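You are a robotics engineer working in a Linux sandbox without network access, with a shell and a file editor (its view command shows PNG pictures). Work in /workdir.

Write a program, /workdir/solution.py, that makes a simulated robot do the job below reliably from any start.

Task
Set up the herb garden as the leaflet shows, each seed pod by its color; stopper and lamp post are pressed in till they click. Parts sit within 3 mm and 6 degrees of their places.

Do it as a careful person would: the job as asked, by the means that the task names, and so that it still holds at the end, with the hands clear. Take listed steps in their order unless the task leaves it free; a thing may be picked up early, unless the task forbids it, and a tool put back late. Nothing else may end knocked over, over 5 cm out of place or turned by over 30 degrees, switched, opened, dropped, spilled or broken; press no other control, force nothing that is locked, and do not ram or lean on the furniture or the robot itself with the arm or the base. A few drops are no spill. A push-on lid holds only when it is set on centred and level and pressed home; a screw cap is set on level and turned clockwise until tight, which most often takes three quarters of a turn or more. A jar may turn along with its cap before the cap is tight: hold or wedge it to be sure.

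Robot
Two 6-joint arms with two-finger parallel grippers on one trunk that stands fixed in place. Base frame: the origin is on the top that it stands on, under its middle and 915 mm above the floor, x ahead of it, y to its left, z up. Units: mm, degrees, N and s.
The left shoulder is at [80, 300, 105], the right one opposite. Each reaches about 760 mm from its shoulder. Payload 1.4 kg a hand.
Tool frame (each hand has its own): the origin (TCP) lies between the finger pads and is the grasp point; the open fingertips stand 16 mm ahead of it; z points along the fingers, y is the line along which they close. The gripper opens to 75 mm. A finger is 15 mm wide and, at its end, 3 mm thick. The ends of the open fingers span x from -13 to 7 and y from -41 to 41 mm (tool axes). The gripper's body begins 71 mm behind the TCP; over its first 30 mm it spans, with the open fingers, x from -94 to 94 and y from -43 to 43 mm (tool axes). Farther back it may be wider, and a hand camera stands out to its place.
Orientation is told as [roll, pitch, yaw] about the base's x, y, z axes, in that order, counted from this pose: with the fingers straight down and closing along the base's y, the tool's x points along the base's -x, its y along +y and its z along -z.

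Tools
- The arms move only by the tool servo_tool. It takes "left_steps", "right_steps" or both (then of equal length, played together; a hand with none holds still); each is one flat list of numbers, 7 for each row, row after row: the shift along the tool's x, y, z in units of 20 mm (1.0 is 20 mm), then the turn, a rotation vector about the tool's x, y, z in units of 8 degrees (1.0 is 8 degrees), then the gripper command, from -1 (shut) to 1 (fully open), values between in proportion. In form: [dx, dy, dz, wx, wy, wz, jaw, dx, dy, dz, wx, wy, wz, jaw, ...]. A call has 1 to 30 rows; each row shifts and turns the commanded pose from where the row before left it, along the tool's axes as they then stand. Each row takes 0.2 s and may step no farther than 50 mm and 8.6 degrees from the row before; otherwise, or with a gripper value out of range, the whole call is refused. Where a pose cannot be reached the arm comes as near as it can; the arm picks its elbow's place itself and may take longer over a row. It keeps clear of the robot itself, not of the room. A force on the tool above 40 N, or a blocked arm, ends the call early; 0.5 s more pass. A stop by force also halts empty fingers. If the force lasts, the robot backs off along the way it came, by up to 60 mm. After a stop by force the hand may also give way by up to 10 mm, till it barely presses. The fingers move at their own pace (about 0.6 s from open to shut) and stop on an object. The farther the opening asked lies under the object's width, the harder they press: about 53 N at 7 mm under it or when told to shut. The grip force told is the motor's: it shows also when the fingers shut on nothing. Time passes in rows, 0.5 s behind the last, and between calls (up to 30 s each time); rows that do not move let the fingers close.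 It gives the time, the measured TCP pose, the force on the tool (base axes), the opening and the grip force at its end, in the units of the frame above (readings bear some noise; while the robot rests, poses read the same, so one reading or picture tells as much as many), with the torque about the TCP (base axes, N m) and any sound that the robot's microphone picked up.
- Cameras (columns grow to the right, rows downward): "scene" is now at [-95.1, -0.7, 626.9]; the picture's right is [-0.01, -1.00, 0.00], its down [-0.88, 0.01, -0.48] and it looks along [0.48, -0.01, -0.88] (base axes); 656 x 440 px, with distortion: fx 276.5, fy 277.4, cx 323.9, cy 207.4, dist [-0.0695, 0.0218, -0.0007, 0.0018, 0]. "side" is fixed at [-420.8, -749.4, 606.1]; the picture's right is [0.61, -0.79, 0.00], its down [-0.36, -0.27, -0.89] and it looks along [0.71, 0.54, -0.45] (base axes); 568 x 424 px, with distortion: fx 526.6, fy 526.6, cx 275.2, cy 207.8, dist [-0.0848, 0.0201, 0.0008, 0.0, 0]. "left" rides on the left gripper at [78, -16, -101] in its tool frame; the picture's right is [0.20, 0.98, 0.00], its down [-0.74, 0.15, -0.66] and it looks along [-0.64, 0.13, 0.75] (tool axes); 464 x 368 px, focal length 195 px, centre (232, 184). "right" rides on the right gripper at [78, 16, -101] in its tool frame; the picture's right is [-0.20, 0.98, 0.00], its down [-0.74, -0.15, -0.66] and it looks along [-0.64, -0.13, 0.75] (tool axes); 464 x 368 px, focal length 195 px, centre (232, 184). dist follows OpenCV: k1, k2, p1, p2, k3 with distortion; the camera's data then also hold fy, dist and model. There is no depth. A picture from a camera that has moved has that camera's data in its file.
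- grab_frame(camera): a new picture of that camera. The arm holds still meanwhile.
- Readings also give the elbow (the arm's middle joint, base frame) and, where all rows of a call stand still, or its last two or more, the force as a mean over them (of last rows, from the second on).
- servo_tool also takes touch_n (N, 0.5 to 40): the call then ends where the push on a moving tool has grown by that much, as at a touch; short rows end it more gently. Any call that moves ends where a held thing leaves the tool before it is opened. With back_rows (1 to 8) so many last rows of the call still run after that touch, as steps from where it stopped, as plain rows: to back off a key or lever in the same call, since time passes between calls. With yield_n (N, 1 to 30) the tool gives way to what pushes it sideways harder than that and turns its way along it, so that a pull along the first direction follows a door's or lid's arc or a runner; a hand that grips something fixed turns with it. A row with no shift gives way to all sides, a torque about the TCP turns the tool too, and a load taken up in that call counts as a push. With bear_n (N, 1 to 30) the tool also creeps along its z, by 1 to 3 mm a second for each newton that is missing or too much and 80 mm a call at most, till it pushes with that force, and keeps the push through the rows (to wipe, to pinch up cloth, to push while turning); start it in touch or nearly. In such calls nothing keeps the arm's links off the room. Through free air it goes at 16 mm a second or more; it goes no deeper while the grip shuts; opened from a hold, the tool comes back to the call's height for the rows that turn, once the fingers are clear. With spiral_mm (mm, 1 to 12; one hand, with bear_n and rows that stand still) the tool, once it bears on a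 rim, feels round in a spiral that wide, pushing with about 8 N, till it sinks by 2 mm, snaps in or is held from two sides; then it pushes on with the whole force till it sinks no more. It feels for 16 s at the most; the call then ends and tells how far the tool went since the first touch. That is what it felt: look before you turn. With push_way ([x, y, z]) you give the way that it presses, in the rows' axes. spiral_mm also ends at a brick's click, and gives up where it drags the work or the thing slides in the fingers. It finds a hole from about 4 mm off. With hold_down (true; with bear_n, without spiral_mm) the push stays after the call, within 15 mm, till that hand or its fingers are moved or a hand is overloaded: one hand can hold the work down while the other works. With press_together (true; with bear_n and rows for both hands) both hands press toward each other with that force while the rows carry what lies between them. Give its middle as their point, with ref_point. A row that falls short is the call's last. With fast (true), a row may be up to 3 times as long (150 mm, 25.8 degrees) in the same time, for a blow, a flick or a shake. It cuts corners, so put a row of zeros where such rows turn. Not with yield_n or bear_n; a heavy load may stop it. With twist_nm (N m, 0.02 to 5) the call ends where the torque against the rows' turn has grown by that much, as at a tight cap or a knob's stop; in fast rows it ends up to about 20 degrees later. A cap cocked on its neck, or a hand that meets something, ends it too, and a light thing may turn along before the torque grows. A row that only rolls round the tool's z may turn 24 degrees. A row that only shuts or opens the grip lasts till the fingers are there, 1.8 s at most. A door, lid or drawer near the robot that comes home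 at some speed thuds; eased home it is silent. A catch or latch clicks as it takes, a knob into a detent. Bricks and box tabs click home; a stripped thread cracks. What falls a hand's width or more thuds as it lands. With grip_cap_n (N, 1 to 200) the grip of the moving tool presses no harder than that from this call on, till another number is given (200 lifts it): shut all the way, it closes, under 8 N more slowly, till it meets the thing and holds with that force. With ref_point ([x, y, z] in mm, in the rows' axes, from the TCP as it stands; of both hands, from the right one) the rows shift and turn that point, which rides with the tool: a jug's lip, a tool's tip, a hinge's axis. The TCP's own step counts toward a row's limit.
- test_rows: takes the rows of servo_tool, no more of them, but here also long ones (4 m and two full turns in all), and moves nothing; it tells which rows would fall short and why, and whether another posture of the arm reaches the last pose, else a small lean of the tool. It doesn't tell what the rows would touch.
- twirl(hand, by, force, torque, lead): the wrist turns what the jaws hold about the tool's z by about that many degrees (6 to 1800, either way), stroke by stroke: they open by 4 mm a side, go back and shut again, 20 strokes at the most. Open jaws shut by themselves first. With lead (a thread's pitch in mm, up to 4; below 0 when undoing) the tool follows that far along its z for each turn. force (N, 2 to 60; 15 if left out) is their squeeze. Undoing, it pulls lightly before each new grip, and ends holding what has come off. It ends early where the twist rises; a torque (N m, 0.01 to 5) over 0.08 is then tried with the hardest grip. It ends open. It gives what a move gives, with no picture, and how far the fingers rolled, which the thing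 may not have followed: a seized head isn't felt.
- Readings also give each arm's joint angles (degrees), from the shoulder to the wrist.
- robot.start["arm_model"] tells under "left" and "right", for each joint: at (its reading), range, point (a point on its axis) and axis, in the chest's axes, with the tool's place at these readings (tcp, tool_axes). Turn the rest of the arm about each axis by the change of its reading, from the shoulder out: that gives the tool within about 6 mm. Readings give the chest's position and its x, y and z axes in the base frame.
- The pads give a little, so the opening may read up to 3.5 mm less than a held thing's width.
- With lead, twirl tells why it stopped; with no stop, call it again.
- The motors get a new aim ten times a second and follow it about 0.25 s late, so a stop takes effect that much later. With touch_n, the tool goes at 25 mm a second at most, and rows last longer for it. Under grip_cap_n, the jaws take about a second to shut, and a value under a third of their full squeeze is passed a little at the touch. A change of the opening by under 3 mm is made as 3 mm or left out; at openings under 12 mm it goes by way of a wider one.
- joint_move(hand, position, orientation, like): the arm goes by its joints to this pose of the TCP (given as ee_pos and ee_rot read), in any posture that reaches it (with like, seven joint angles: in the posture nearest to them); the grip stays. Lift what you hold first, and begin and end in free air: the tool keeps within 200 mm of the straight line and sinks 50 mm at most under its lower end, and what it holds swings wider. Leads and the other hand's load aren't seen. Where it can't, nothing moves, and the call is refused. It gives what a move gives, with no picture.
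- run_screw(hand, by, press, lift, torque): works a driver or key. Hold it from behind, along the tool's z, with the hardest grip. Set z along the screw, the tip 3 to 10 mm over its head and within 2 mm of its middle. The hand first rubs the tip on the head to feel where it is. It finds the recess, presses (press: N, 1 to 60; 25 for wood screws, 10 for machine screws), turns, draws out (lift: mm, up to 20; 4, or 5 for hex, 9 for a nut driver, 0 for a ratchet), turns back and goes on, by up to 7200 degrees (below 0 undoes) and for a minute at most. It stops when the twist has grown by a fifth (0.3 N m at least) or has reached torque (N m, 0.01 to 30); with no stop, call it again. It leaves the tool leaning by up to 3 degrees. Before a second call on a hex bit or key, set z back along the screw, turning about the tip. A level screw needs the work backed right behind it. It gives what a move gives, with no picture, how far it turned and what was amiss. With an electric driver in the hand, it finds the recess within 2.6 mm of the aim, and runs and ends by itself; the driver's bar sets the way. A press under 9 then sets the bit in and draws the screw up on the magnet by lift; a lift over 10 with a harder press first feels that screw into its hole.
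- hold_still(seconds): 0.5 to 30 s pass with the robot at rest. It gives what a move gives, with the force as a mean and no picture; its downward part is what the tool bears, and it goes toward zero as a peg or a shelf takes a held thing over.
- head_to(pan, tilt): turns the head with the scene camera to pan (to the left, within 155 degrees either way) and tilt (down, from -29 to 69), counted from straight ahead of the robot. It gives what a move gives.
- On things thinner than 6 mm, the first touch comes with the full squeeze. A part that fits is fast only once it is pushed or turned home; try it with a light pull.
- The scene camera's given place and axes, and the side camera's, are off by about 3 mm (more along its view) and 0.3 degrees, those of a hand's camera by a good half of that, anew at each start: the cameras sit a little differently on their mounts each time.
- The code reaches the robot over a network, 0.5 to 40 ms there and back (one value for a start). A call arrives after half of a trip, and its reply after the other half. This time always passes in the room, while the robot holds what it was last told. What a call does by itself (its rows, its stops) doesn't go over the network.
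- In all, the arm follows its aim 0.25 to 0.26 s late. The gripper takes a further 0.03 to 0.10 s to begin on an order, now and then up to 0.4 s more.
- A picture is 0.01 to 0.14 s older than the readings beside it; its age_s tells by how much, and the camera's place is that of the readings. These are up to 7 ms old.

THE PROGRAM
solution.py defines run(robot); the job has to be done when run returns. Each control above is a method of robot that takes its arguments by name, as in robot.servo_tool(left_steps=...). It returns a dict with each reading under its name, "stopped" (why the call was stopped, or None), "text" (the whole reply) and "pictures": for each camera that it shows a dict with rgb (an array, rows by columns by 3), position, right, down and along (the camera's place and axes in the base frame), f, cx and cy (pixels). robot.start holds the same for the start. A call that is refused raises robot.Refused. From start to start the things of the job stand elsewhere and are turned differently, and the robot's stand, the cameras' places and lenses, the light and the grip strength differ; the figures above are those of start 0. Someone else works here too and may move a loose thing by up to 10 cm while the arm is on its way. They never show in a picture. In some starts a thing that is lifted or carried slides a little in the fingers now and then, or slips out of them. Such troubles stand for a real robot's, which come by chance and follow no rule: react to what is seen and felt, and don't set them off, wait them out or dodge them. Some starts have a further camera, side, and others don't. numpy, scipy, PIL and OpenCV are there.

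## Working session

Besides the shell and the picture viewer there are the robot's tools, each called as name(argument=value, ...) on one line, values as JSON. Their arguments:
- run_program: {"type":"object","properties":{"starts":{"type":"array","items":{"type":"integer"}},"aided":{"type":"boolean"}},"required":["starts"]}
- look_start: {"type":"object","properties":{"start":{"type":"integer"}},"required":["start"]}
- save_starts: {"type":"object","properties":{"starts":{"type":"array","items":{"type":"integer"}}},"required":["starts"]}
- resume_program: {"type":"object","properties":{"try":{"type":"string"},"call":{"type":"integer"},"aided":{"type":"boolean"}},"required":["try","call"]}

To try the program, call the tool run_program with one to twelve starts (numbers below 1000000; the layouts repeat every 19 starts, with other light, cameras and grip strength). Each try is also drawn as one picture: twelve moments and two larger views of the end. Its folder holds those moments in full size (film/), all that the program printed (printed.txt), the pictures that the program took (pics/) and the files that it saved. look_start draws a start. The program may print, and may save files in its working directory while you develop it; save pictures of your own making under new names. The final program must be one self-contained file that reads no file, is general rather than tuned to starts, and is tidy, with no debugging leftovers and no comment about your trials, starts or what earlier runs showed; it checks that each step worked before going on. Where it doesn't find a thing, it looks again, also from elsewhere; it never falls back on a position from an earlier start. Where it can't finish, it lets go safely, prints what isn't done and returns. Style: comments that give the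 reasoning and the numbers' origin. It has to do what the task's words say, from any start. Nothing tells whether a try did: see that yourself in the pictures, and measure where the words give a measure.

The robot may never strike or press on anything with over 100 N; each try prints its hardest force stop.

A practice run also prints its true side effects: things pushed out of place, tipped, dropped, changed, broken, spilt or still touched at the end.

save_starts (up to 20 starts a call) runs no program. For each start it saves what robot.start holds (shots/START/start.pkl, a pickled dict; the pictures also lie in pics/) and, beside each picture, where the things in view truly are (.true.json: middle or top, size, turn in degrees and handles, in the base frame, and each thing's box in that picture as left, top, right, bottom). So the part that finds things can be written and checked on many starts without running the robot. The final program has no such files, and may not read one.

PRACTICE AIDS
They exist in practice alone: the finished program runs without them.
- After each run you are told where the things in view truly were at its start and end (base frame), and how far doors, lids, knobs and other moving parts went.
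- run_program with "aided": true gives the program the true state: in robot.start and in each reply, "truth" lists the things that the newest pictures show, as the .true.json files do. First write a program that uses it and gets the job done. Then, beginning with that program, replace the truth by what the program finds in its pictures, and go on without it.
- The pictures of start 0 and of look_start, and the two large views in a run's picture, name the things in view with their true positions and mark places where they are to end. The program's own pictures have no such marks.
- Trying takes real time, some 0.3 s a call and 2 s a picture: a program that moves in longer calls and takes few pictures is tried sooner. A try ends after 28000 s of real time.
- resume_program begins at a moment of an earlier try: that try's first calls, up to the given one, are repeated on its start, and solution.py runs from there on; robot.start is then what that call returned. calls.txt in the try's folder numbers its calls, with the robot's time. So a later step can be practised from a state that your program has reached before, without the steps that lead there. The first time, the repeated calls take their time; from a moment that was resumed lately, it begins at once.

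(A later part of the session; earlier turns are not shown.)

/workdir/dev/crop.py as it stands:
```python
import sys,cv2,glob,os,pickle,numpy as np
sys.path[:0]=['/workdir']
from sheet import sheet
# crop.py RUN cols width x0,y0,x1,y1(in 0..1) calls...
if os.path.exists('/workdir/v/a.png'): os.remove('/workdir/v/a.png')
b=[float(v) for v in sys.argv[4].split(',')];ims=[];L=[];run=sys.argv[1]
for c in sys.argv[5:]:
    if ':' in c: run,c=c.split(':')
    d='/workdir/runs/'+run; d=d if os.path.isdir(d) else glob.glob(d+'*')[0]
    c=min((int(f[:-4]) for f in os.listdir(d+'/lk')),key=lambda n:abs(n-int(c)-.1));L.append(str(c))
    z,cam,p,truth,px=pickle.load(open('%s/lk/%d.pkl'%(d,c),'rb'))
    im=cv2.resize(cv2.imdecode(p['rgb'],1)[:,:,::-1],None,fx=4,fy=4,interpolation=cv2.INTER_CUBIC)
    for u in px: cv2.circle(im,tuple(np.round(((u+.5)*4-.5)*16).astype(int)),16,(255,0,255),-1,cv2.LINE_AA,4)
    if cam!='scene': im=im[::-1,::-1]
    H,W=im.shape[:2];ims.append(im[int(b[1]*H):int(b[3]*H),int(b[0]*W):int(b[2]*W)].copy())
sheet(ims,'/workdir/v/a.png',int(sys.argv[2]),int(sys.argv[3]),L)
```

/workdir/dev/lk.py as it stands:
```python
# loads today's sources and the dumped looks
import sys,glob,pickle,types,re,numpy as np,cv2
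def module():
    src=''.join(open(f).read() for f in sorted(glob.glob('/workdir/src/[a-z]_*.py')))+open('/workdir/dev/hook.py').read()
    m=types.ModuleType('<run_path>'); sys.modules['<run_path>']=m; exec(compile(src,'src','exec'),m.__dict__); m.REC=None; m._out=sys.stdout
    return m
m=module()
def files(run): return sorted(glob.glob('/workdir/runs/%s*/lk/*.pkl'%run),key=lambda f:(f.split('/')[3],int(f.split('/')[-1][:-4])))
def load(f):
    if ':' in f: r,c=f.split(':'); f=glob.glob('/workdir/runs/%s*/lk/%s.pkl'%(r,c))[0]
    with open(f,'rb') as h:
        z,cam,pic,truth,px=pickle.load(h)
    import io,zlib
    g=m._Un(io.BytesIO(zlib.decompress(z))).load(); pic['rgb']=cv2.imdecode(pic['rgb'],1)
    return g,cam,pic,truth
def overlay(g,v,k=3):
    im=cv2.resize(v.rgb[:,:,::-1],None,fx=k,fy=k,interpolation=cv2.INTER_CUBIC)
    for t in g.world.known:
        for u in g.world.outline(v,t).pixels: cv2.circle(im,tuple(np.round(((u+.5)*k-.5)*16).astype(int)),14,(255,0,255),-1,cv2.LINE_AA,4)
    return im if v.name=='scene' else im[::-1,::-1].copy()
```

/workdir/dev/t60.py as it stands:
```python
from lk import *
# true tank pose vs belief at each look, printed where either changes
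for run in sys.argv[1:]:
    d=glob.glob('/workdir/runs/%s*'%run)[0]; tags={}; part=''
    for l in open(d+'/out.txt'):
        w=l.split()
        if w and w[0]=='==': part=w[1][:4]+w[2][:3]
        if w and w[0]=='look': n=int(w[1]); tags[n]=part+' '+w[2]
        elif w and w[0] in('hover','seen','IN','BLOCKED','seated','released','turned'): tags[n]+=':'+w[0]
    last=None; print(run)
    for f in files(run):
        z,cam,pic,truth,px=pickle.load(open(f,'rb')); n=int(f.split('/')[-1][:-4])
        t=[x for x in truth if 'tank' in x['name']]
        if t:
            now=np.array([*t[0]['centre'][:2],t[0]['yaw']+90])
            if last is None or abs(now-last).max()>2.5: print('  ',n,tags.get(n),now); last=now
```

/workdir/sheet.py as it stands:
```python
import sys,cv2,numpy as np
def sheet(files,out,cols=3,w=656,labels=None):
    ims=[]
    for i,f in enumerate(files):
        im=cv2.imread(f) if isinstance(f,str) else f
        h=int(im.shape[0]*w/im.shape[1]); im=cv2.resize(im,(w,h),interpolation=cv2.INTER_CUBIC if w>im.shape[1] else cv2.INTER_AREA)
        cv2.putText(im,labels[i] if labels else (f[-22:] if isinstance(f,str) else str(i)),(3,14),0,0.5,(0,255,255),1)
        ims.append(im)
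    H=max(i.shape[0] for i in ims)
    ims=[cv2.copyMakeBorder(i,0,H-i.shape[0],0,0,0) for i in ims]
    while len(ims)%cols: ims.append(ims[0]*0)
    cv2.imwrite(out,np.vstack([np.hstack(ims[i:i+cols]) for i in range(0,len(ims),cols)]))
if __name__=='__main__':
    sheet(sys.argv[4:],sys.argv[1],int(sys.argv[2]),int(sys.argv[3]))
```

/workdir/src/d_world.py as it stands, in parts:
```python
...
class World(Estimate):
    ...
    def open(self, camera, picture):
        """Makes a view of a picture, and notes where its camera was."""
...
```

```bash
cd /workdir; python dev/crop.py 048_start225 3 620 0.15,0.15,0.85,0.85 193 194 198 199 202 211 && echo ok; cd dev; python t60.py 048_start225 | tail
```

```text
ok
048_start225
   9  scene [305.  48.  -1.]
   55 decktan left:turned [299.  46.   8.]
   221 dipsdec left [293.  41.   4.]
```

View /workdir/v/a.png

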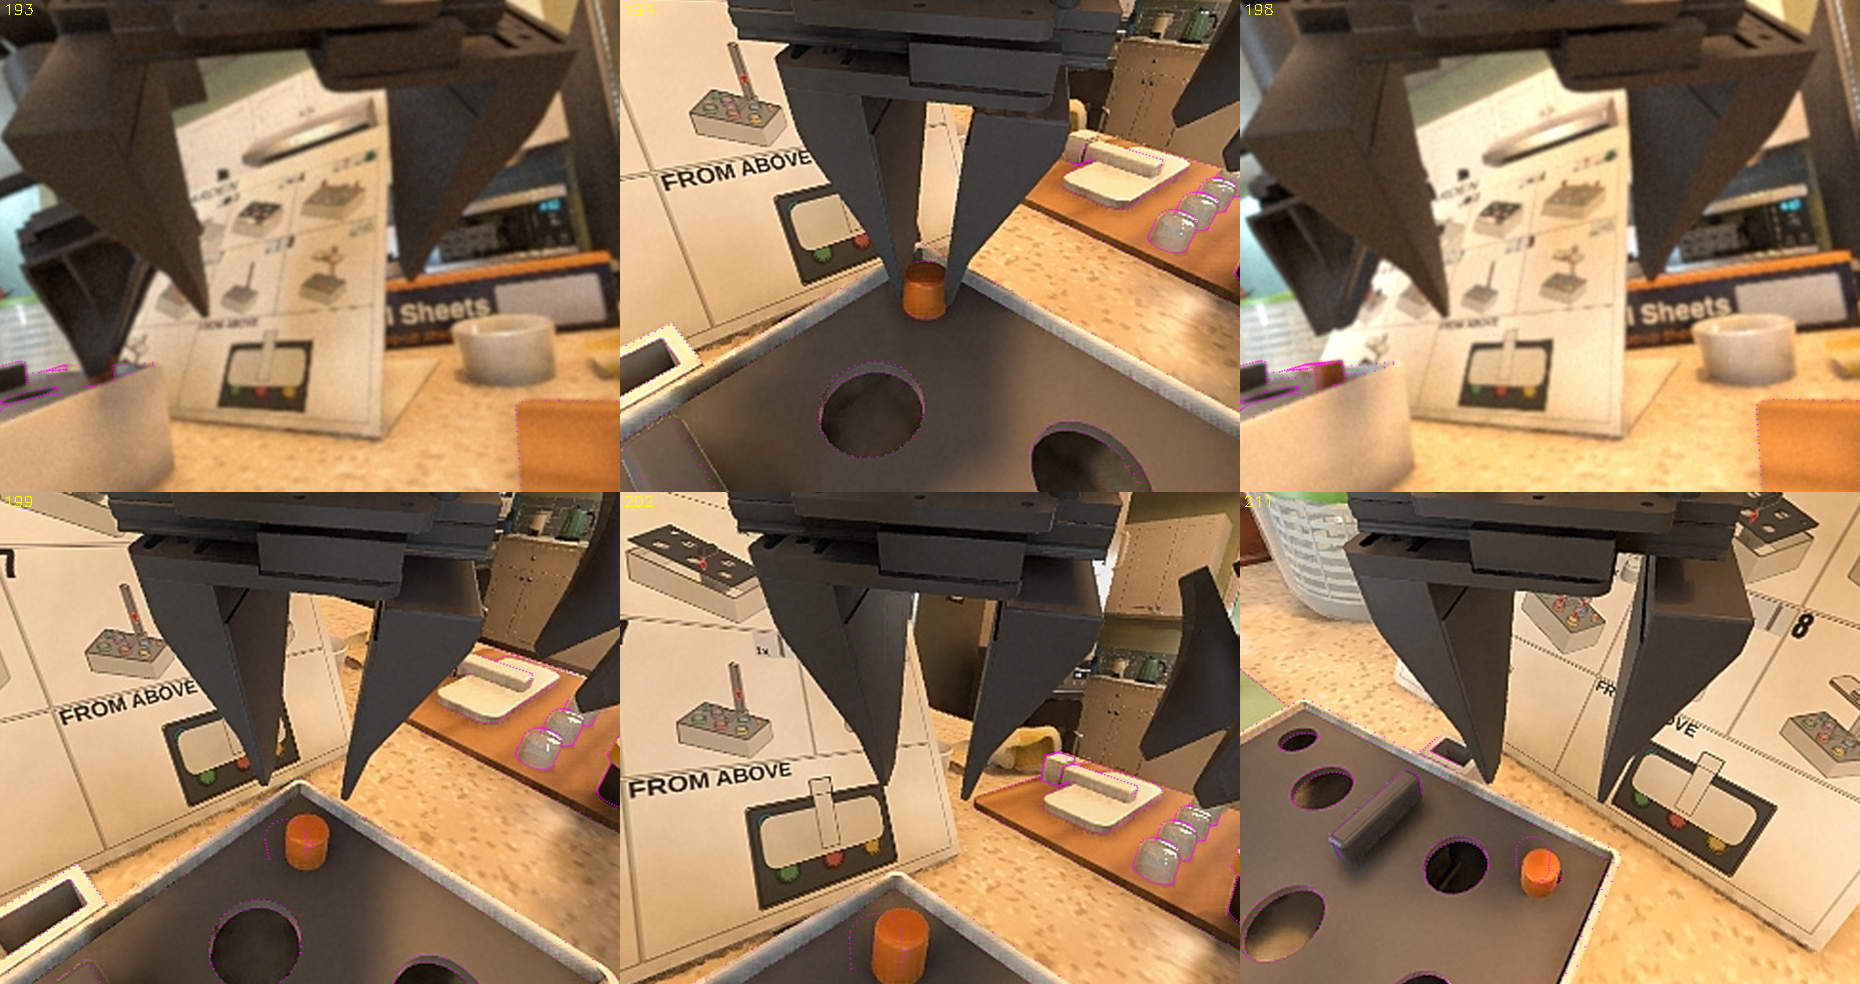

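```bash
cd /workdir/dev; cat > t73.py <<'E'
import sys,glob,pickle,numpy as np
run,a,b,name=sys.argv[1],int(sys.argv[2]),int(sys.argv[3]),sys.argv[4]
for f in sorted(glob.glob('/workdir/runs/%s/lk/*.pkl'%run),key=lambda f:int(f.split('/')[-1][:-4])):
    n=int(f.split('/')[-1][:-4])
    if a<=n<=b:
        z,cam,pic,truth,px=pickle.load(open(f,'rb'))
        d=[t for t in truth if 'deck' in t['name']]; p=[t for t in truth if name in t['name']]
        if d and p:
            d=d[0]; p=min(p,key=lambda t:np.hypot(*(np.array(t['centre'][:2])-d['centre'][:2])))
            y=np.radians(d['yaw']+90); v=np.array(p['centre'][:2])-d['centre'][:2]
            print(n,cam,'deck',d['centre'],d['yaw']+90,d['tilt'],'| part',p['centre'],p['tilt'],p['yaw'],'rel',np.round([v[0]*np.cos(y)+v[1]*np.sin(y),-v[0]*np.sin(y)+v[1]*np.cos(y)],1))
E
python t73.py 048_start225 176 245 dipstick; python t73.py 048_start222 80 130 dipstick
```

```text
176 right deck [286.0, 44.0, 78.0] 8.0 0 | part [337.0, -36.0, 132.0] 1 -157.0 rel [ 39.4 -86.3]
177 left deck [286.0, 44.0, 78.0] 8.0 0 | part [336.0, -36.0, 132.0] 1 -157.0 rel [ 38.4 -86.2]
179 right deck [286.0, 44.0, 78.0] 8.0 0 | part [339.0, -36.0, 117.0] 1 -158.0 rel [ 41.4 -86.6]
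180 left deck [286.0, 44.0, 78.0] 8.0 0 | part [339.0, -36.0, 117.0] 1 -158.0 rel [ 41.4 -86.6]
186 right deck [286.0, 44.0, 78.0] 8.0 0 | part [341.0, -37.0, 98.0] 1 -157.0 rel [ 43.2 -87.9]
187 left deck [286.0, 44.0, 78.0] 8.0 0 | part [341.0, -37.0, 98.0] 1 -157.0 rel [ 43.2 -87.9]
193 right deck [286.0, 44.0, 78.0] 8.0 0 | part [340.0, -36.0, 55.0] 1 -157.0 rel [ 42.3 -86.7]
194 left deck [286.0, 44.0, 78.0] 8.0 0 | part [340.0, -36.0, 55.0] 1 -157.0 rel [ 42.3 -86.7]
198 right deck [285.0, 44.0, 78.0] 8.0 0 | part [334.0, -34.0, 54.0] 0 -172.0 rel [ 37.7 -84.1]
199 left deck [285.0, 44.0, 78.0] 8.0 0 | part [334.0, -34.0, 54.0] 0 -172.0 rel [ 37.7 -84.1]
201 right deck [285.0, 44.0, 78.0] 8.0 0 | part [334.0, -34.0, 54.0] 0 -172.0 rel [ 37.7 -84.1]
202 left deck [285.0, 44.0, 78.0] 8.0 0 | part [334.0, -34.0, 54.0] 0 -172.0 rel [ 37.7 -84.1]
204 right deck [285.0, 44.0, 78.0] 8.0 0 | part [334.0, -34.0, 54.0] 0 -172.0 rel [ 37.7 -84.1]
205 left deck [285.0, 44.0, 78.0] 8.0 0 | part [334.0, -34.0, 54.0] 0 -172.0 rel [ 37.7 -84.1]
211 left deck [285.0, 44.0, 78.0] 8.0 0 | part [334.0, -34.0, 54.0] 0 -172.0 rel [ 37.7 -84.1]
213 left deck [285.0, 44.0, 78.0] 8.0 0 | part [334.0, -34.0, 54.0] 0 -172.0 rel [ 37.7 -84.1]
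221 left deck [280.0, 39.0, 78.0] 4.0 0 | part [318.0, -37.0, 54.0] 1 -176.0 rel [ 32.6 -78.5]
225 scene deck [280.0, 39.0, 78.0] 4.0 0 | part [318.0, -37.0, 54.0] 1 -176.0 rel [ 32.6 -78.5]
228 left deck [280.0, 39.0, 78.0] 4.0 0 | part [318.0, -37.0, 54.0] 1 -176.0 rel [ 32.6 -78.5]
230 left deck [280.0, 39.0, 78.0] 4.0 0 | part [318.0, -37.0, 54.0] 1 -176.0 rel [ 32.6 -78.5]
232 left deck [280.0, 39.0, 78.0] 4.0 0 | part [318.0, -37.0, 54.0] 1 -176.0 rel [ 32.6 -78.5]
234 left deck [280.0, 39.0, 78.0] 4.0 0 | part [318.0, -37.0, 54.0] 1 -176.0 rel [ 32.6 -78.5]
236 left deck [280.0, 39.0, 78.0] 4.0 0 | part [318.0, -37.0, 54.0] 1 -176.0 rel [ 32.6 -78.5]
241 left deck [280.0, 39.0, 78.0] 4.0 0 | part [318.0, -37.0, 54.0] 1 -176.0 rel [ 32.6 -78.5]
245 scene deck [280.0, 39.0, 78.0] 4.0 0 | part [318.0, -37.0, 54.0] 1 -176.0 rel [ 32.6 -78.5]
80 left deck [237.0, 45.0, 78.0] 11.0 0 | part [385.0, 399.0, 42.0] 0 -95.0 rel [212.8 319.3]
84 left deck [237.0, 45.0, 78.0] 11.0 0 | part [385.0, 399.0, 42.0] 0 -95.0 rel [212.8 319.3]
86 left deck [237.0, 45.0, 78.0] 11.0 0 | part [385.0, 399.0, 42.0] 0 -95.0 rel [212.8 319.3]
88 left deck [237.0, 45.0, 78.0] 11.0 0 | part [385.0, 399.0, 42.0] 0 -95.0 rel [212.8 319.3]
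92 left deck [237.0, 45.0, 78.0] 11.0 0 | part [385.0, 399.0, 42.0] 0 -95.0 rel [212.8 319.3]
94 left deck [237.0, 45.0, 78.0] 11.0 0 | part [385.0, 400.0, 84.0] 1 -95.0 rel [213.  320.2]
98 right deck [237.0, 45.0, 78.0] 11.0 0 | part [296.0, -33.0, 130.0] 0 -139.0 rel [ 43.  -87.8]
99 left deck [237.0, 45.0, 78.0] 11.0 0 | part [296.0, -33.0, 130.0] 0 -139.0 rel [ 43.  -87.8]
101 right deck [237.0, 45.0, 78.0] 11.0 0 | part [298.0, -34.0, 114.0] 1 -139.0 rel [ 44.8 -89.2]
102 left deck [237.0, 45.0, 78.0] 11.0 0 | part [299.0, -34.0, 114.0] 1 -139.0 rel [ 45.8 -89.4]
105 right deck [237.0, 45.0, 78.0] 11.0 0 | part [297.0, -33.0, 99.0] 1 -139.0 rel [ 44. -88.]
106 left deck [237.0, 45.0, 78.0] 11.0 0 | part [297.0, -33.0, 99.0] 1 -139.0 rel [ 44. -88.]
112 right deck [237.0, 45.0, 78.0] 11.0 0 | part [297.0, -34.0, 54.0] 0 -139.0 rel [ 43.8 -89. ]
113 left deck [237.0, 45.0, 78.0] 11.0 0 | part [297.0, -34.0, 54.0] 0 -139.0 rel [ 43.8 -89. ]
117 right deck [237.0, 45.0, 78.0] 11.0 0 | part [297.0, -34.0, 54.0] 0 -139.0 rel [ 43.8 -89. ]
118 left deck [237.0, 45.0, 78.0] 11.0 0 | part [297.0, -34.0, 54.0] 0 -139.0 rel [ 43.8 -89. ]
122 left deck [237.0, 45.0, 78.0] 11.0 0 | part [297.0, -34.0, 54.0] 0 -139.0 rel [ 43.8 -89. ]
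124 left deck [237.0, 45.0, 78.0] 11.0 0 | part [297.0, -34.0, 54.0] 0 -139.0 rel [ 43.8 -89. ]
128 left deck [237.0, 45.0, 78.0] 11.0 0 | part [297.0, -34.0, 54.0] 0 -139.0 rel [ 43.8 -89. ]
130 left deck [237.0, 45.0, 78.0] 11.0 0 | part [297.0, -34.0, 54.0] 0 -139.0 rel [ 43.8 -89. ]
```

```bash
cd /workdir; python dev/crop.py 048_start226 3 600 0.3,0.4,0.7,0.8 354 357 363 366 421 424 && echo ok; grep -n "look 357" -A8 runs/048_start226/out.txt | cut -c1-140; sed -n 355,364p runs/048_start226/calls.txt
```

```text
ok
487:   look 357 right dome 0.56 | all 0.60
488-   hangs [ 0.1  0.3  7.6 -0.1  0.2  0. ] [-5.5 -7.3 -3.5] TRUE [329.0, 89.0] z85 t0 y54
489-   glide [ 1.3  0.4  1.9 -0.2  0.2 -0.1] [4.8 7.3 2.3]
490-   IN [-0.8  0.4 -0.7  0.1  0.2 -0. ] [4.8 7.3 2.3] 
491-   glide [-0.2 -0.   1.4  0.  -0.1 -0. ] [-5.4 -7.8 -4.5]
492-   look 363 right  | all 0.58
493-   poll right upright 0.44 leaning 0.54 tilt 23
494-   polled [ 0. -0. -0. -0.  0. -0.] [-5.4 -7.8 -4.5] TRUE [331.0, 88.0] z73 t172 y31
495-   travel right [ 290.2 -300.2  300. ] cost 0.8 of 3 [ 0.2 -2.6 -2.2  0.9 -0.1  0.1]
355 670.1 s servo_tool
356 671.4 s servo_tool
357 671.4 s grab_frame
358 674.0 s servo_tool
359 675.2 s servo_tool
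360 676.3 s servo_tool
361 678.8 s hold_still
362 681.5 s servo_tool
363 681.6 s grab_frame
364 687.9 s servo_tool
```

```bash
cd /workdir && cp -r src src_048 2>/dev/null; ls; wc -l src/*.py; cat src/g_job.py
```

```text
build.py
dev
pics
runs
sheet.py
shots
solution.py
src
src_030
src_034
src_037
src_040
src_043
src_047
src_048
start0
v
   104 src/a_geometry.py
   185 src/b_shapes.py
   167 src/c_view.py
   425 src/d_world.py
   190 src/e_arm.py
   273 src/f_gardener.py
   618 src/g_job.py
  1962 total


# ------------------------------------------------------------------- the job

class Step(NamedTuple):
    """How one part is put in."""
    part: str
    side: str              # the hand on whose side it is laid out
    base: str              # the thing that takes it
    seat: tuple            # where its foot comes to rest in that thing
    entry: float           # how far above the seat it meets the rim
    hold: tuple            # where it is gripped: x, y, the fingertips' height, the top
    width: float           # between the fingers
    leans: tuple           # of the hand: the least, the best and the most
    squeeze: float = 50
    tilt: tuple = (0, 0)   # about its x and y, to dip a corner into the rim
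    slide: tuple = (0, 0, 0, 0)  # that corner's way to the walls: from, height, push outward and down
    gap: float = 6         # between a finger and the part, before and after the grip
    play: float = 0        # how much farther back it may be gripped
    press: float = 0       # the most that it is pressed home with
    twist: float = 0       # how far it is twisted to free a jam
    click: bool = False
    watched: bool = False  # the holding hand cannot see the fit, so the other one comes to look


# The leaflet's order. Seats, rims and widths follow from the shapes. The hand leans forward, since
# the wrist runs into its limit when it points straight down from high up. Square parts have about a
# millimetre of play, so they go in corner first, tipped till it is some 4 mm or more below the
# opposite one. A push fit takes up to 45 N. Pods and domes are thin plastic and get half the squeeze.
BACK_FIRST = 'purple', 'blue', 'green', 'red', 'yellow'  # so that the hand never reaches over a filled hole
STEPS = [
    Step('pump', 'left', 'tank', (CRADLE_X, 0, TANK_FLOOR), entry=6.3, hold=(-2, 0, 16, 33.6), width=39.5,
         leans=(10, 22, 40), squeeze=40, tilt=(-3, -3.5), slide=(3, 0, -1, 2)),
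    Step('deck', 'left', 'tank', (0, 0, 66.7), entry=9.3, hold=(9, 0, 7, 23), width=11,
         leans=(3, 15, 33), tilt=(2, 3.2), slide=(-3, 4, 1.3, 0), play=24),
    Step('dipstick', 'left', 'deck', (*DIPSTICK_HOLE, DECK_TOP - 50), entry=50, hold=(0, 0, 54, 66), width=16,
         leans=(3, 15, 30), watched=True),
    Step('stopper', 'left', 'deck', (*STOPPER_HOLE, DECK_TOP - 6.3), entry=6.3, hold=(0, 0, 14, 23), width=16,
         leans=(0, 11, 15), press=45, click=True),
    *(Step(colour + ' pod', 'right', 'deck', (*POD_HOLES[colour], DECK_TOP - POD_RING), entry=POD_RING,
           hold=(0, 0, 36, POD_TOP), width=38, leans=(6, 18, 36), squeeze=25) for colour in BACK_FIRST),
    *(Step('dome', 'right', colour + ' pod', (0, 0, POD_FLOOR), entry=POD_TOP - POD_FLOOR,
           hold=(0, 0, 11, 20), width=30, leans=(6, 18, 36), squeeze=25) for colour in BACK_FIRST),
    Step('post', 'left', 'tank', (SOCKET_X, 0, 35), entry=40.5, hold=(0, 0, 112, 140), width=24,
         leans=(18, 30, 48), tilt=(-5, -9), slide=(3, 0, -1, 2), gap=14, press=45, twist=3, click=True, watched=True),
    Step('hood', 'right', 'post', (-SLEEVE_X, 0, POST_TOP - 27), entry=27, hold=(48, 0, 14, 26.3), width=30,
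         leans=(30, 42, 60), tilt=(-4, -8), slide=(-3, 0, .8, 1.5), gap=14, press=6, twist=3, watched=True)]
TURN = Step('tank', 'left', 'tank', (0, 0, 0), entry=0, hold=(0, 110.6, 54, TANK_TOP), width=9,
            leans=(6, 18, 36), gap=12)


class Errand:
    """Takes one part to its seat."""

    def __init__(self, gardener, step):
        self.gardener, self.step, self.side, self.world = gardener, step, step.side, gardener.world
        self.arm, self.base = gardener.arms[step.side], self.world[step.base]
        # Of the like domes: one that sits badly in this seat, else the nearest loose one that has been seen.
        self.part = max((thing for thing in self.world.things if thing.name == step.part),
                        key=lambda part: (part.parent is self.base, part.parent is None, part.located, part.place[1]))
        self.nose = flat(SLEEVE_X if step.part == 'hood' else 0)  # the middle of the end that goes in
        self.clear = max(block.top for block in self.part.blocks) - step.hold[2] + 15  # lifts the fingers off it
        self.opening = step.width + 2 * step.gap
        self.eyes = [self.side]
        self.grip, self.spin = None, 0  # the hand's pose on the part, and how far a round one is turned on the way
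        self.misses, self.twist, self.dither = 0, 0, np.zeros(2)

    @property
    def hand(self):
        return self.gardener.hand(self.side)

    @property
    def seat(self):
        return self.base.pose @ flat(*self.step.seat)

    @property
    def offset(self):
        """The part's pose against its seat, taken at its nose."""
        self.world.follow_arms()
        seat = self.seat @ flat(yaw=yaw_of(inv(self.seat) @ self.part.pose) * self.part.round)
        return six(inv(seat @ self.nose) @ self.part.pose @ self.nose)

    def glide(self, *goals, step, push=None):
        return self.gardener.glide(self.side, goals, step, push)

    def look(self):
        """Looks with the hand and any other eye. Returns the views."""
        views, slack = [], self.part.slack
        for eye in self.eyes:
            views.append(self.gardener.look(eye))
            self.part.slack = None  # the next eye sees the same moment
        self.part.slack = slack
        return views

    def look_again(self):
        """Looks, but drops the views if one disagrees on the tank: another can be fooled by a shift along its sight."""
        before, views = self.world.save(), self.look()
        if any(view.refutes(*self.world.riders(self.world['tank'])) for view in views):
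            note('   REFUTED')
            self.world.restore(before)
            return []
        return views

    def sees_part(self):
        """Looks. Returns whether an eye confirms the part."""
        return any(view.confirms(self.part) for view in self.look())

    def grip_at(self, lean, back):
        """The hand's pose in the part's frame, with the middle of what the pads cover on the hold."""
        x, y, tip, top = self.step.hold
        sine, cosine = np.sin(np.radians(lean)), np.cos(np.radians(lean))
        pad = -1, 0, (8 * sine + 16 * cosine - (top - tip) / 2) / cosine  # the tips end 16 mm past the TCP
        return hand_pose((x + back, y, (tip + top) / 2), 0, lean) @ inv(frame(pad))

    def plan(self):
        """Chooses the grip, and the turn at the seat, that suit the arm at both ends of the way."""
        step, part, gardener = self.step, self.part, self.gardener
        turns = np.arange(-90, 91, 15) if part.round else [0]
        least, best, most = step.leans
        holds = np.array(list(itertools.product(np.linspace(least, most, 11), np.arange(0, step.play + 1, 8))))
        grips = np.array([[flat(yaw=turn) @ self.grip_at(lean, back) for turn in turns] for lean, back in holds])
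        points = gardener.body(self.side, self.opening)[::2]
        hovering, costs = self.lined_up(min(step.entry, 40) + 10, 0, 0), []
        for pose, above, apart in ((part.pose, raised(part.pose, 30), [part]),
                                   (self.seat, hovering, [part] if step.base == 'tank' else [part, self.base])):
            strain = gardener.strain(self.side, np.array([pose @ grips, above @ grips])).max(0)
            costs.append(strain + (7 - gardener.clearance(pose @ grips, points, apart)).clip(0) ** 2 / 2)
        # The fingers' broad bases stand out forward, toward whatever stands behind the trays.
        reach = at(part.pose @ grips, points)
        overreach = ((reach[..., 0] - BACK).clip(0) * (reach[..., 2] < 200)).max(-1)
        costs[0] += overreach / 4 + abs(holds - (best, 0)).sum(1)[:, None] / 5
        costs = costs[0][:, :, None] + costs[1][:, None]
        if 'pod' in part.name:  # it is not turned, so that its label reads from the front
            costs += 1e3 * (1 - np.eye(len(turns)))
        hold, start, end = np.unravel_index(costs.argmin(), costs.shape)
        self.grip, self.spin = grips[hold, start], turns[end] - turns[start]
        note('   plan cost %.1f lean %d back %d turn %d spin %d' % (costs.min(), 180 - tilt_of(self.grip), holds[hold, 1], turns[start], self.spin))

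    def approach(self):
        """Goes over the part in two stages with a look at each, and follows it if it has been moved."""
        part, gardener = self.part, self.gardener
        near = part.place if part.place.any() else self.world['mat' if self.side == 'left' else 'board'].place
        sightings = gardener.sightings(self.side, part, near)
        seen = part.located
        for _ in range(16):
            if not seen:
                next(sightings)
            loose, planned = part.parent is None, part.pose
            seated = part.parent is self.base  # if it does not show there, the fingers will tell
            part.slack = (spreads(6, .1, 0, 0 if part.round else 5), np.eye(4)) if loose else None
            self.plan()
            self.arm.set_jaw(self.opening + 12)
            gardener.travel(self.side, raised(planned @ self.grip, min(self.clear + 30, 100)))
            self.world.loosen(part, spreads(1.5, .1, 0, 0 if part.round else 1) * loose)
            seen = self.sees_part() or seated
            if seen and length((part.pose - planned)[:3, 3]) < 12:
                planned = part.pose
                self.arm.set_jaw(self.opening)
                self.glide(raised(planned @ self.grip, min(self.clear - 7, 30)), step=5)
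                seen = self.sees_part() or seated
                if seen and length((part.pose - planned)[:3, 3]) < 5:  # from farther aside a finger would topple it
                    return
                self.glide(raised(self.hand, self.clear + 15), step=8)
            note('   again' if seen else '   lost')
        raise Trouble('it keeps moving')

    def grasp(self):
        """Grips the part, and checks the width between the fingers."""
        part, world, arm, step = self.part, self.world, self.arm, self.step
        self.approach()
        for _ in range(4):
            if length((self.hand - part.pose @ self.grip)[:3, 3]) > 2:
                self.glide(part.pose @ self.grip, step=3)
        arm.grip(0, grip_cap_n=step.squeeze)
        note('   width', arm.width)
        if not -5 < arm.width - step.width < 1.8:  # pads and rubber give; a part that reads wider sits askew
            if part.parent is self.base:
                world.attach(part, None)
                part.located = False
            raise Trouble('the fingers missed it')
        # The closing fingers centre the part and square it up.
        pushed = np.array([.4, 2, .1, .3, .3, 0 if part.round else 2])
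        world.loosen(part, pushed, inv(part.pose) @ flat(*part.place, yaw_of(self.hand)))
        grip = flat(yaw=(yaw_of(inv(part.pose) @ self.hand) - yaw_of(self.grip)) * part.round) @ self.grip
        world.constrain(part, world.hands[self.side], grip, np.eye(4), np.array([1e3, .3, 1e3, .4, 1e3, .4]))
        part.slack = None
        self.look()

    def lift(self):
        """Lifts the part clear of its neighbours or its stand, and looks how it sits in the fingers."""
        part, world, arm = self.part, self.world, self.arm
        arm.holding = arm.width
        if part.parent is not self.base:
            part.home = part.pose
        world.attach(part, world.hands[self.side])
        # Between flat pads a thing can slide two ways and pivot.
        part.slack = np.array([4, .2, 4, .3, 6, .3]), inv(part.local)
        note('   in hand', six(inv(part.local) @ inv(self.grip)))
        goal = raised(self.hand, 40)
        self.glide(goal, step=4)
        world.loosen(part, spreads(.15, .15, .2, .1))
        mat_lies = self.look()[0].confirms(world['mat'])
        # A part that binds in its stand lifts the mat, whose 4 N hold the soft arm down by about 8 mm.
        if part.name in STANDS and not mat_lies and self.hand[2, 3] < goal[2, 3] - 4:
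            world.loosen(world['mat'], spreads(4, 0, 0, 2))
            raise Trouble('it binds in its stand')

    def let_go(self):
        """Opens the fingers and draws them straight up."""
        self.arm.grip(self.opening)
        self.glide(raised(self.hand, self.clear), step=4)

    def lined_up(self, height, outward, tilt):
        """The part's pose over its seat, shifted and tipped away from the shoulder."""
        away = np.array([1, -SIGN[self.side]])
        tipped = tilt * np.array(self.step.tilt) * (-away[1], away[0])
        aside = frame((*outward * away + self.dither, height), (*tipped, self.twist))
        return self.seat @ self.nose @ aside @ inv(self.nose)

    def over(self, height, outward=0, tilt=0):
        """The hand's pose that lines the part up."""
        return self.lined_up(height, outward, tilt) @ flat(yaw=self.spin) @ inv(self.part.local)

    def carry(self, watched):
        """Takes the part over its seat, and follows the tank if that has been moved."""
        gardener, step, tank, other = self.gardener, self.step, self.world['tank'], OTHER[self.side]
        sightings = gardener.sightings(self.side, tank, tank.place)
        while True:
            # It stays higher than the part can have slid down in the fingers.
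            height = max(step.entry + (35 if step.part == 'post' else 25), TANK_TOP + 20 - self.seat[2, 3])
            gardener.travel(self.side, self.over(height, step.slide[0], 1))
            if watched:
                lowered = gardener.bulk(self.side, self.world.joints_for(self.side, self.over(0))[0])
                gardener.watch(other, raised(self.seat @ self.nose, step.entry)[:3, 3], 160, 0, lowered)
                self.eyes = [other, self.side]
                self.world.loosen(self.part, np.array([1.5, 0, 1.5, 0, 1, 0]), inv(self.part.local))
            if self.sees_tank():
                self.show('hover')
                return
            next(sightings)

    def sees_tank(self):
        """Looks. Returns whether the tank shows where it is thought to be, or close by."""
        world, tank = self.world, self.world['tank']
        world.loosen(tank, spreads(1, 0, 0, .3))
        views, riders = self.look_again(), world.riders(tank)
        if self.step.part == 'post' and views:
            self.gauge(views)
        if any(view.confirms(*riders) for view in views):
            return True
        note('   ask the head')
        self.gardener.face(tank.place)  # a large part may hide the tank from the hand that holds it
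        return self.gardener.look('scene').confirms(*riders)

    def gauge(self, views):
        """Finds the ends of a long part, whose sides look the same however far it has slid along them."""
< truncated lines 284-319 >
...how('down')
        self.glide(over(entry + level - 1, 0, 1), step=.6, push=self.force(outward, down))
        self.show('slid')
        if length(self.offset[:2]) > 10:
            return False
        # It sinks as it is righted, so that the corner cannot jump out again.
        self.glide(over(max(min(self.offset[2], entry) - 7, 0)), step=1, push=self.force(outward / 2, down))
        self.show('righted')
        return length(self.offset[:2]) < 12

    def enter(self):
        """Lowers the part into its rim. Returns whether it went in."""
        entry, (short, level) = self.step.entry, self.step.slide[:2]
        depth = min(entry, 14) if any(self.step.tilt) else 6  # pressed on a rim by 6 mm, the arm gives about 3 N
        self.glide(self.over(entry + level + 12, short, 1), step=3)
        if not self.look_again():
            return False
        self.show('seen')
        self.close_in()
        if any(self.step.tilt) and not self.dip():
            return False
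        self.glide(self.over(entry - depth), step=1.5, push=0)
        if self.step.twist and self.offset[2] > entry - depth / 2:
            self.wiggle()
        self.touched()
        self.show('sunk')
        if depth < 14:  # so small a step may be the part's sliding in the fingers
            self.look()
        self.show('IN' if self.offset[2] < entry - depth / 2 else 'BLOCKED')
        if self.offset[2] > entry - depth / 2:
            return False
        # Being in, it tells where the seat is.
        rim = inv(self.base.pose) @ self.seat @ self.nose
        self.world.constrain(self.part, self.base, self.nose, rim, spreads(1.5, 1e3, 1e3, 1e3))
        return True

    def wiggle(self):
        """Twists a jammed part either way under a light push, and keeps the twist at which it sinks."""
        height = self.offset[2]
        for twist in self.twist + self.step.twist * np.array([1, -1, 0]):
            self.twist = twist
            self.glide(self.over(height - 2), step=1, push=self.force(0, 4))
            self.show('wiggled')
            if self.offset[2] < height - 4:
                return

    def lower(self):
        """Lowers the part 10 mm at a time, so that a jam is met with a few newtons and can be rocked free."""
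        while self.offset[2] > .5:
            goal = max(self.offset[2] - 10, -2)
            self.glide(self.over(goal), step=2, push=0)
            self.show('down')
            if self.offset[2] > goal + 5 and self.step.twist and goal > 0:
                self.wiggle()
            if self.offset[2] > goal + 5:
                self.glide(*(self.over(goal + 2, 0, tilt) for tilt in (-.4, .4, 0)), step=1, push=0)
                self.show('rocked')
            if goal < 0 or self.offset[2] > goal + 6:
                break

    def press(self):
        """Presses the part along its axis, harder each time, till it clicks or skids away."""
        force = 1
        while force < self.step.press and not self.arm.clicked:
            if length(self.offset[:2]) > 16 or self.offset[2] < -14:
                break
            force += 5
            if not self.glide(self.hand, step=1, push=self.force(0, force)):
                return  # a stop takes the load off
            self.show('pressed')
        # The load shifts the readings by millimetres. Eased off at once, the arm would drag the tank that far.
        for force in (*np.arange(force - 6, 2, -6), 0):
            self.glide(self.hand, step=1, push=self.force(0, force))
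        self.show('eased')

    def insert(self):
        """Takes the part to its seat. Returns whether it has come home."""
        # After a few misses the other hand comes to look, and then the aim is varied by the fit's play.
        self.twist, self.dither = 0, self.world.random.normal(size=2) * .9 * (self.misses > 2)
        self.carry(self.step.watched or self.misses > 1)
        self.arm.clicked = False
        if not self.enter():
            return False
        self.lower()
        if self.step.press:
            self.press()
        if self.step.click:
            return self.arm.clicked
        if not self.look_again():
            return False
        self.show('seated')
        # Too high, it is stuck; too low or too far aside, it has gone down past its seat.
        return -6 < self.offset[2] < np.clip(self.step.entry / 2, 4.5, 6) and length(self.offset[:2]) < 9

    def back_out(self):
        """Draws the part up out of its rim after a miss."""
        self.glide(raised(self.hand, max(self.step.entry + 14 - self.offset[2], 0)), step=3, push=0)
        self.touched()

    def settle(self):
        """Notes that the part sits in its seat, with the play that it has there."""
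        play = spreads(.5, .3, .3, 0 if self.part.round or self.step.click else .4)
        self.world.put(self.part, self.base, flat(*self.step.seat), play)
        self.part.slack = None

    def watch(self, side, distance):
        """Brings a hand's camera to bear on the seated part."""
        self.gardener.watch(side, at(self.seat, self.step.hold[2] * UP), distance, 45)

    def sits(self):
        """Whether the part shows in its seat, from where the hand is or else from elsewhere."""
        part = self.part
        for distance in (0, 130, 180):
            if distance:
                self.watch(self.side, distance)
            self.world.loosen(part, spreads(1, 1.5, 1, 0 if part.round else 1))
            part.slack = spreads(3, 3, 7, 0 if part.round else 3), np.eye(4)
            seen, offset = self.sees_part(), self.offset
            self.show('released' if seen else 'UNSEEN')
            # Within its rim a part has a millimetre of play, so its height and tilt tell the most.
            if seen and offset[2] < min(self.step.entry / 4, 4) and length(offset[:2]) < 6 and length(offset[3:]) < 6:
                self.settle()
                return True
        return False

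    def release(self):
        """Lets go and checks the part, unless its click has told already."""
        self.world.attach(self.part, self.base)
        if self.step.click:
            self.settle()
        self.let_go()
        if not self.step.click and not self.sits():
            raise Trouble('it does not sit right')

    def run(self):
        """Does the step, or raises Trouble."""
        self.gardener.make_room(self.side)
        self.grasp()
        self.lift()
        # A part from a stand is as hard to put back as to put in, so it is kept in one grip through all troubles.
        standing = self.part.name in STANDS
        while self.misses < (12 if standing else 5):
            try:
                if self.insert():
                    self.release()
                    self.gardener.done.add(self.step)
                    return
            except Trouble:
                if not (standing and self.arm.holding):
                    raise
            self.misses += 1
            self.back_out()
            if not standing and length(six(self.part.local @ self.grip)[:3]) > 7:  # half a pad's width
                raise Trouble('it has slid in the fingers')
        raise Trouble('it does not go in')

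    def put_back(self):
        """Sets the held part down where it came from, and again if it stays high on something."""
        part, over_home = self.part, length((self.part.place - self.part.home[:3, 3])[:2]) < 15
        for _ in range(5):
            if not over_home:
                self.gardener.make_room(self.side)
                self.gardener.travel(self.side, raised(part.home, 35) @ inv(part.local))
                self.look()
            self.glide(part.home @ inv(part.local), step=2, push=0)
            if part.place[2] < part.home[2, 3] + 8:
                return
            over_home = False

    def abandon(self):
        """Frees the hand after a trouble, and notes where the part is likely to be."""
        part, world = self.part, self.world
        if self.arm.holding:
            self.put_back()
        if part.parent is world.hands[self.side]:
            pose = flat(*part.place[:2], TRAY_TOP, yaw_of(part.pose))
            world.put(part, None, pose, spreads(3, .3, .1, 0 if part.round else 3))
            part.located = length((part.place - part.home[:3, 3])[:2]) < 15  # else it has fallen on the way
        part.slack = None
        self.let_go()


class Dropping(Errand):
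    """Lets a dome go inside its pod's rim, just short of the floor. From higher it bounces; pressed, it springs."""

    # The ways in which a dome comes to rest over its seat, as measured in close-up pictures:
    # upright within its play, or leaning any way round with one side on the rim.
    UPRIGHT = [flat(x, y, -.7) for x in (-.8, 0, .8) for y in (-.8, 0, .8)]
    RESTS = UPRIGHT + [flat(yaw=way) @ frame((-back, 0, height), (0, tilt, 0)) @ flat(yaw=-way)
                       for tilt, back, height in ((19, 3.8, 2.8), (23, 4.7, 3.2), (46, 1, 5.9))
                       for way in range(0, 360, 20)]

    @property
    def hangs(self):
        """Whether the dome would go in. The rim's chamfer catches it from 3 mm off; half of that is kept in hand."""
        return length(self.offset[:2]) < 1.4 and self.offset[2] < self.step.entry + 3

    def lift(self):
        leaning = self.part.parent is self.base
        super().lift()
        if leaning:  # its tilt in the fingers is hard to see, so it is set down and gripped anew
            raise Trouble('it has to be stood upright first')

    def insert(self):
        """Steers the dome over the rim without touching it, and on into it. Returns whether it is in."""
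        self.carry(False)
        self.glide(self.over(self.step.entry + 10), step=3)
        if not self.look_again():
            return False
        self.show('seen')
        for height in (6, 4, 2.5, *[1.5] * 9):
            self.glide(self.over(self.step.entry + height), step=1.5)
            if self.hangs:
                if not self.look_again():
                    return False
                self.show('hangs')
                if self.hangs:
                    return self.sink()
        self.show('ASTRAY')
        return False

    def sink(self):
        """Lowers the dome past the rim's chamfer. Returns whether it has got there."""
        for _ in range(3):
            self.glide(self.over(1.5), step=1.5, push=0)
            if self.offset[2] < 3.5:
                self.show('IN')
                return True
        self.show('BLOCKED')
        return False

    def let_go(self):
        """Leaves the open fingers round the dome for a moment, as it may set the light pod rattling."""
        self.arm.grip(self.opening)
        self.gardener.robot.hold_still(seconds=2)
        self.glide(raised(self.hand, self.clear), step=4)

    def sits(self):
        """Tries all rests on the pictures. A lean toward a camera hardly shows, so in doubt the hands take turns."""
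        gardener, part, sums = self.gardener, self.part, 0
        for side, distance in ((self.side, 0), (OTHER[self.side], 130), (self.side, 130), (OTHER[self.side], 180)):
            self.settle()
            if distance:
                gardener.make_room(side)
                self.watch(side, distance)
            part.located = False  # so that it does not sway the fit of its pod
            view = gardener.look(side)
            sums += self.world.rate(view, part, self.seat @ self.RESTS)
            scores = sums[:, 0] / sums[:, 1].clip(20)
            upright, leaning = scores[:len(self.UPRIGHT)].max(), scores[len(self.UPRIGHT):].max()
            note('   poll %s upright %.2f leaning %.2f tilt %.0f' % (side, upright, leaning, tilt_of(self.RESTS[scores.argmax()])))
            self.show('polled')
            # A clear lead settles it, but a dome is only taken out again on the word of two views.
            if abs(upright - leaning) > .08 and scores.max() > .45 and (upright > leaning or distance):
                break
        self.settle()
        part.local = part.local @ self.RESTS[scores.argmax()]
        return upright > max(leaning, CLEAR)


class Turning(Errand):
    """Turns the empty tank on the counter by its left wall, so that both wrists can work high above it."""

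    def best_turn(self):
        """The least turn that brings post and hood within easy reach; 30 degrees would be too much."""
        turns = np.arange(-26, 27, 2)
        costs = abs(turns) / 10
        # The hands' poses in the tank's frame, when they hold the post and the hood over their seats.
        hands = {'left': hand_pose((SOCKET_X, 0, 235), 0, 33), 'right': hand_pose((26, 0, 275), 0, 45)}
        for side, hand in hands.items():
            costs += self.gardener.strain(side, np.array([self.part.pose @ flat(yaw=turn) @ hand for turn in turns]))
        note('   turn %.0f by %d cost %.1f from %.1f' % (yaw_of(self.part.pose), turns[costs.argmin()], costs.min(), costs[13]))
        return turns[costs.argmin()]

    def run(self):
        """Turns the tank about its middle if that is of use, and looks where it has got to."""
        if abs(self.best_turn()) < 3:
            return
        self.gardener.make_room(self.side)
        self.grasp()
        tank, grip = self.part.pose, inv(self.part.pose) @ self.hand
        self.glide(*(tank @ flat(yaw=turn) @ grip for turn in np.linspace(0, self.best_turn(), 6)[1:]), step=3)
        turned = flat(*tank[:2, 3], 0, yaw_of(self.hand @ inv(grip)))
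        self.world.put(self.part, None, turned, spreads(4, .1, .1, 3))
        self.let_go()
        if not self.sees_part():
            next(self.gardener.sightings(self.side, self.part, tank[:3, 3]))
        self.show('turned')


def persist(errand):
    """Makes errands and runs them till one works."""
    attempt = None
    for _ in range(7):
        try:
            if attempt:
                attempt.abandon()
            attempt = errand()
            return attempt.run()
        except Trouble as trouble:
            print('Trouble with the %s: %s' % (attempt.step.part, trouble))
            note('!! TROUBLE', trouble)
    attempt.abandon()
    raise Trouble('seven attempts failed')


def work(gardener):
    """Does the steps in their order."""
    for step in STEPS[len(gardener.done):]:
        checkpoint(gardener)
        note('==', step.part, step.base)
        if step.part == 'deck':  # the last chance to take the tank by its wall
            persist(functools.partial(Turning, gardener, TURN))
        persist(functools.partial(Dropping if step.part == 'dome' else Errand, gardener, step))


def run(robot):
    """Does the job, or as much of it as works, and leaves the hands clear."""
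    gardener = Gardener(robot)
    try:
        gardener.survey()
        work(gardener)
    except (Trouble, robot.Refused) as trouble:
        left = ', '.join(step.part for step in STEPS if step not in gardener.done)
        print('Stopped, as %s. Not done: %s.' % (trouble, left))
    for side in SIGN:
        gardener.retire(side)
```

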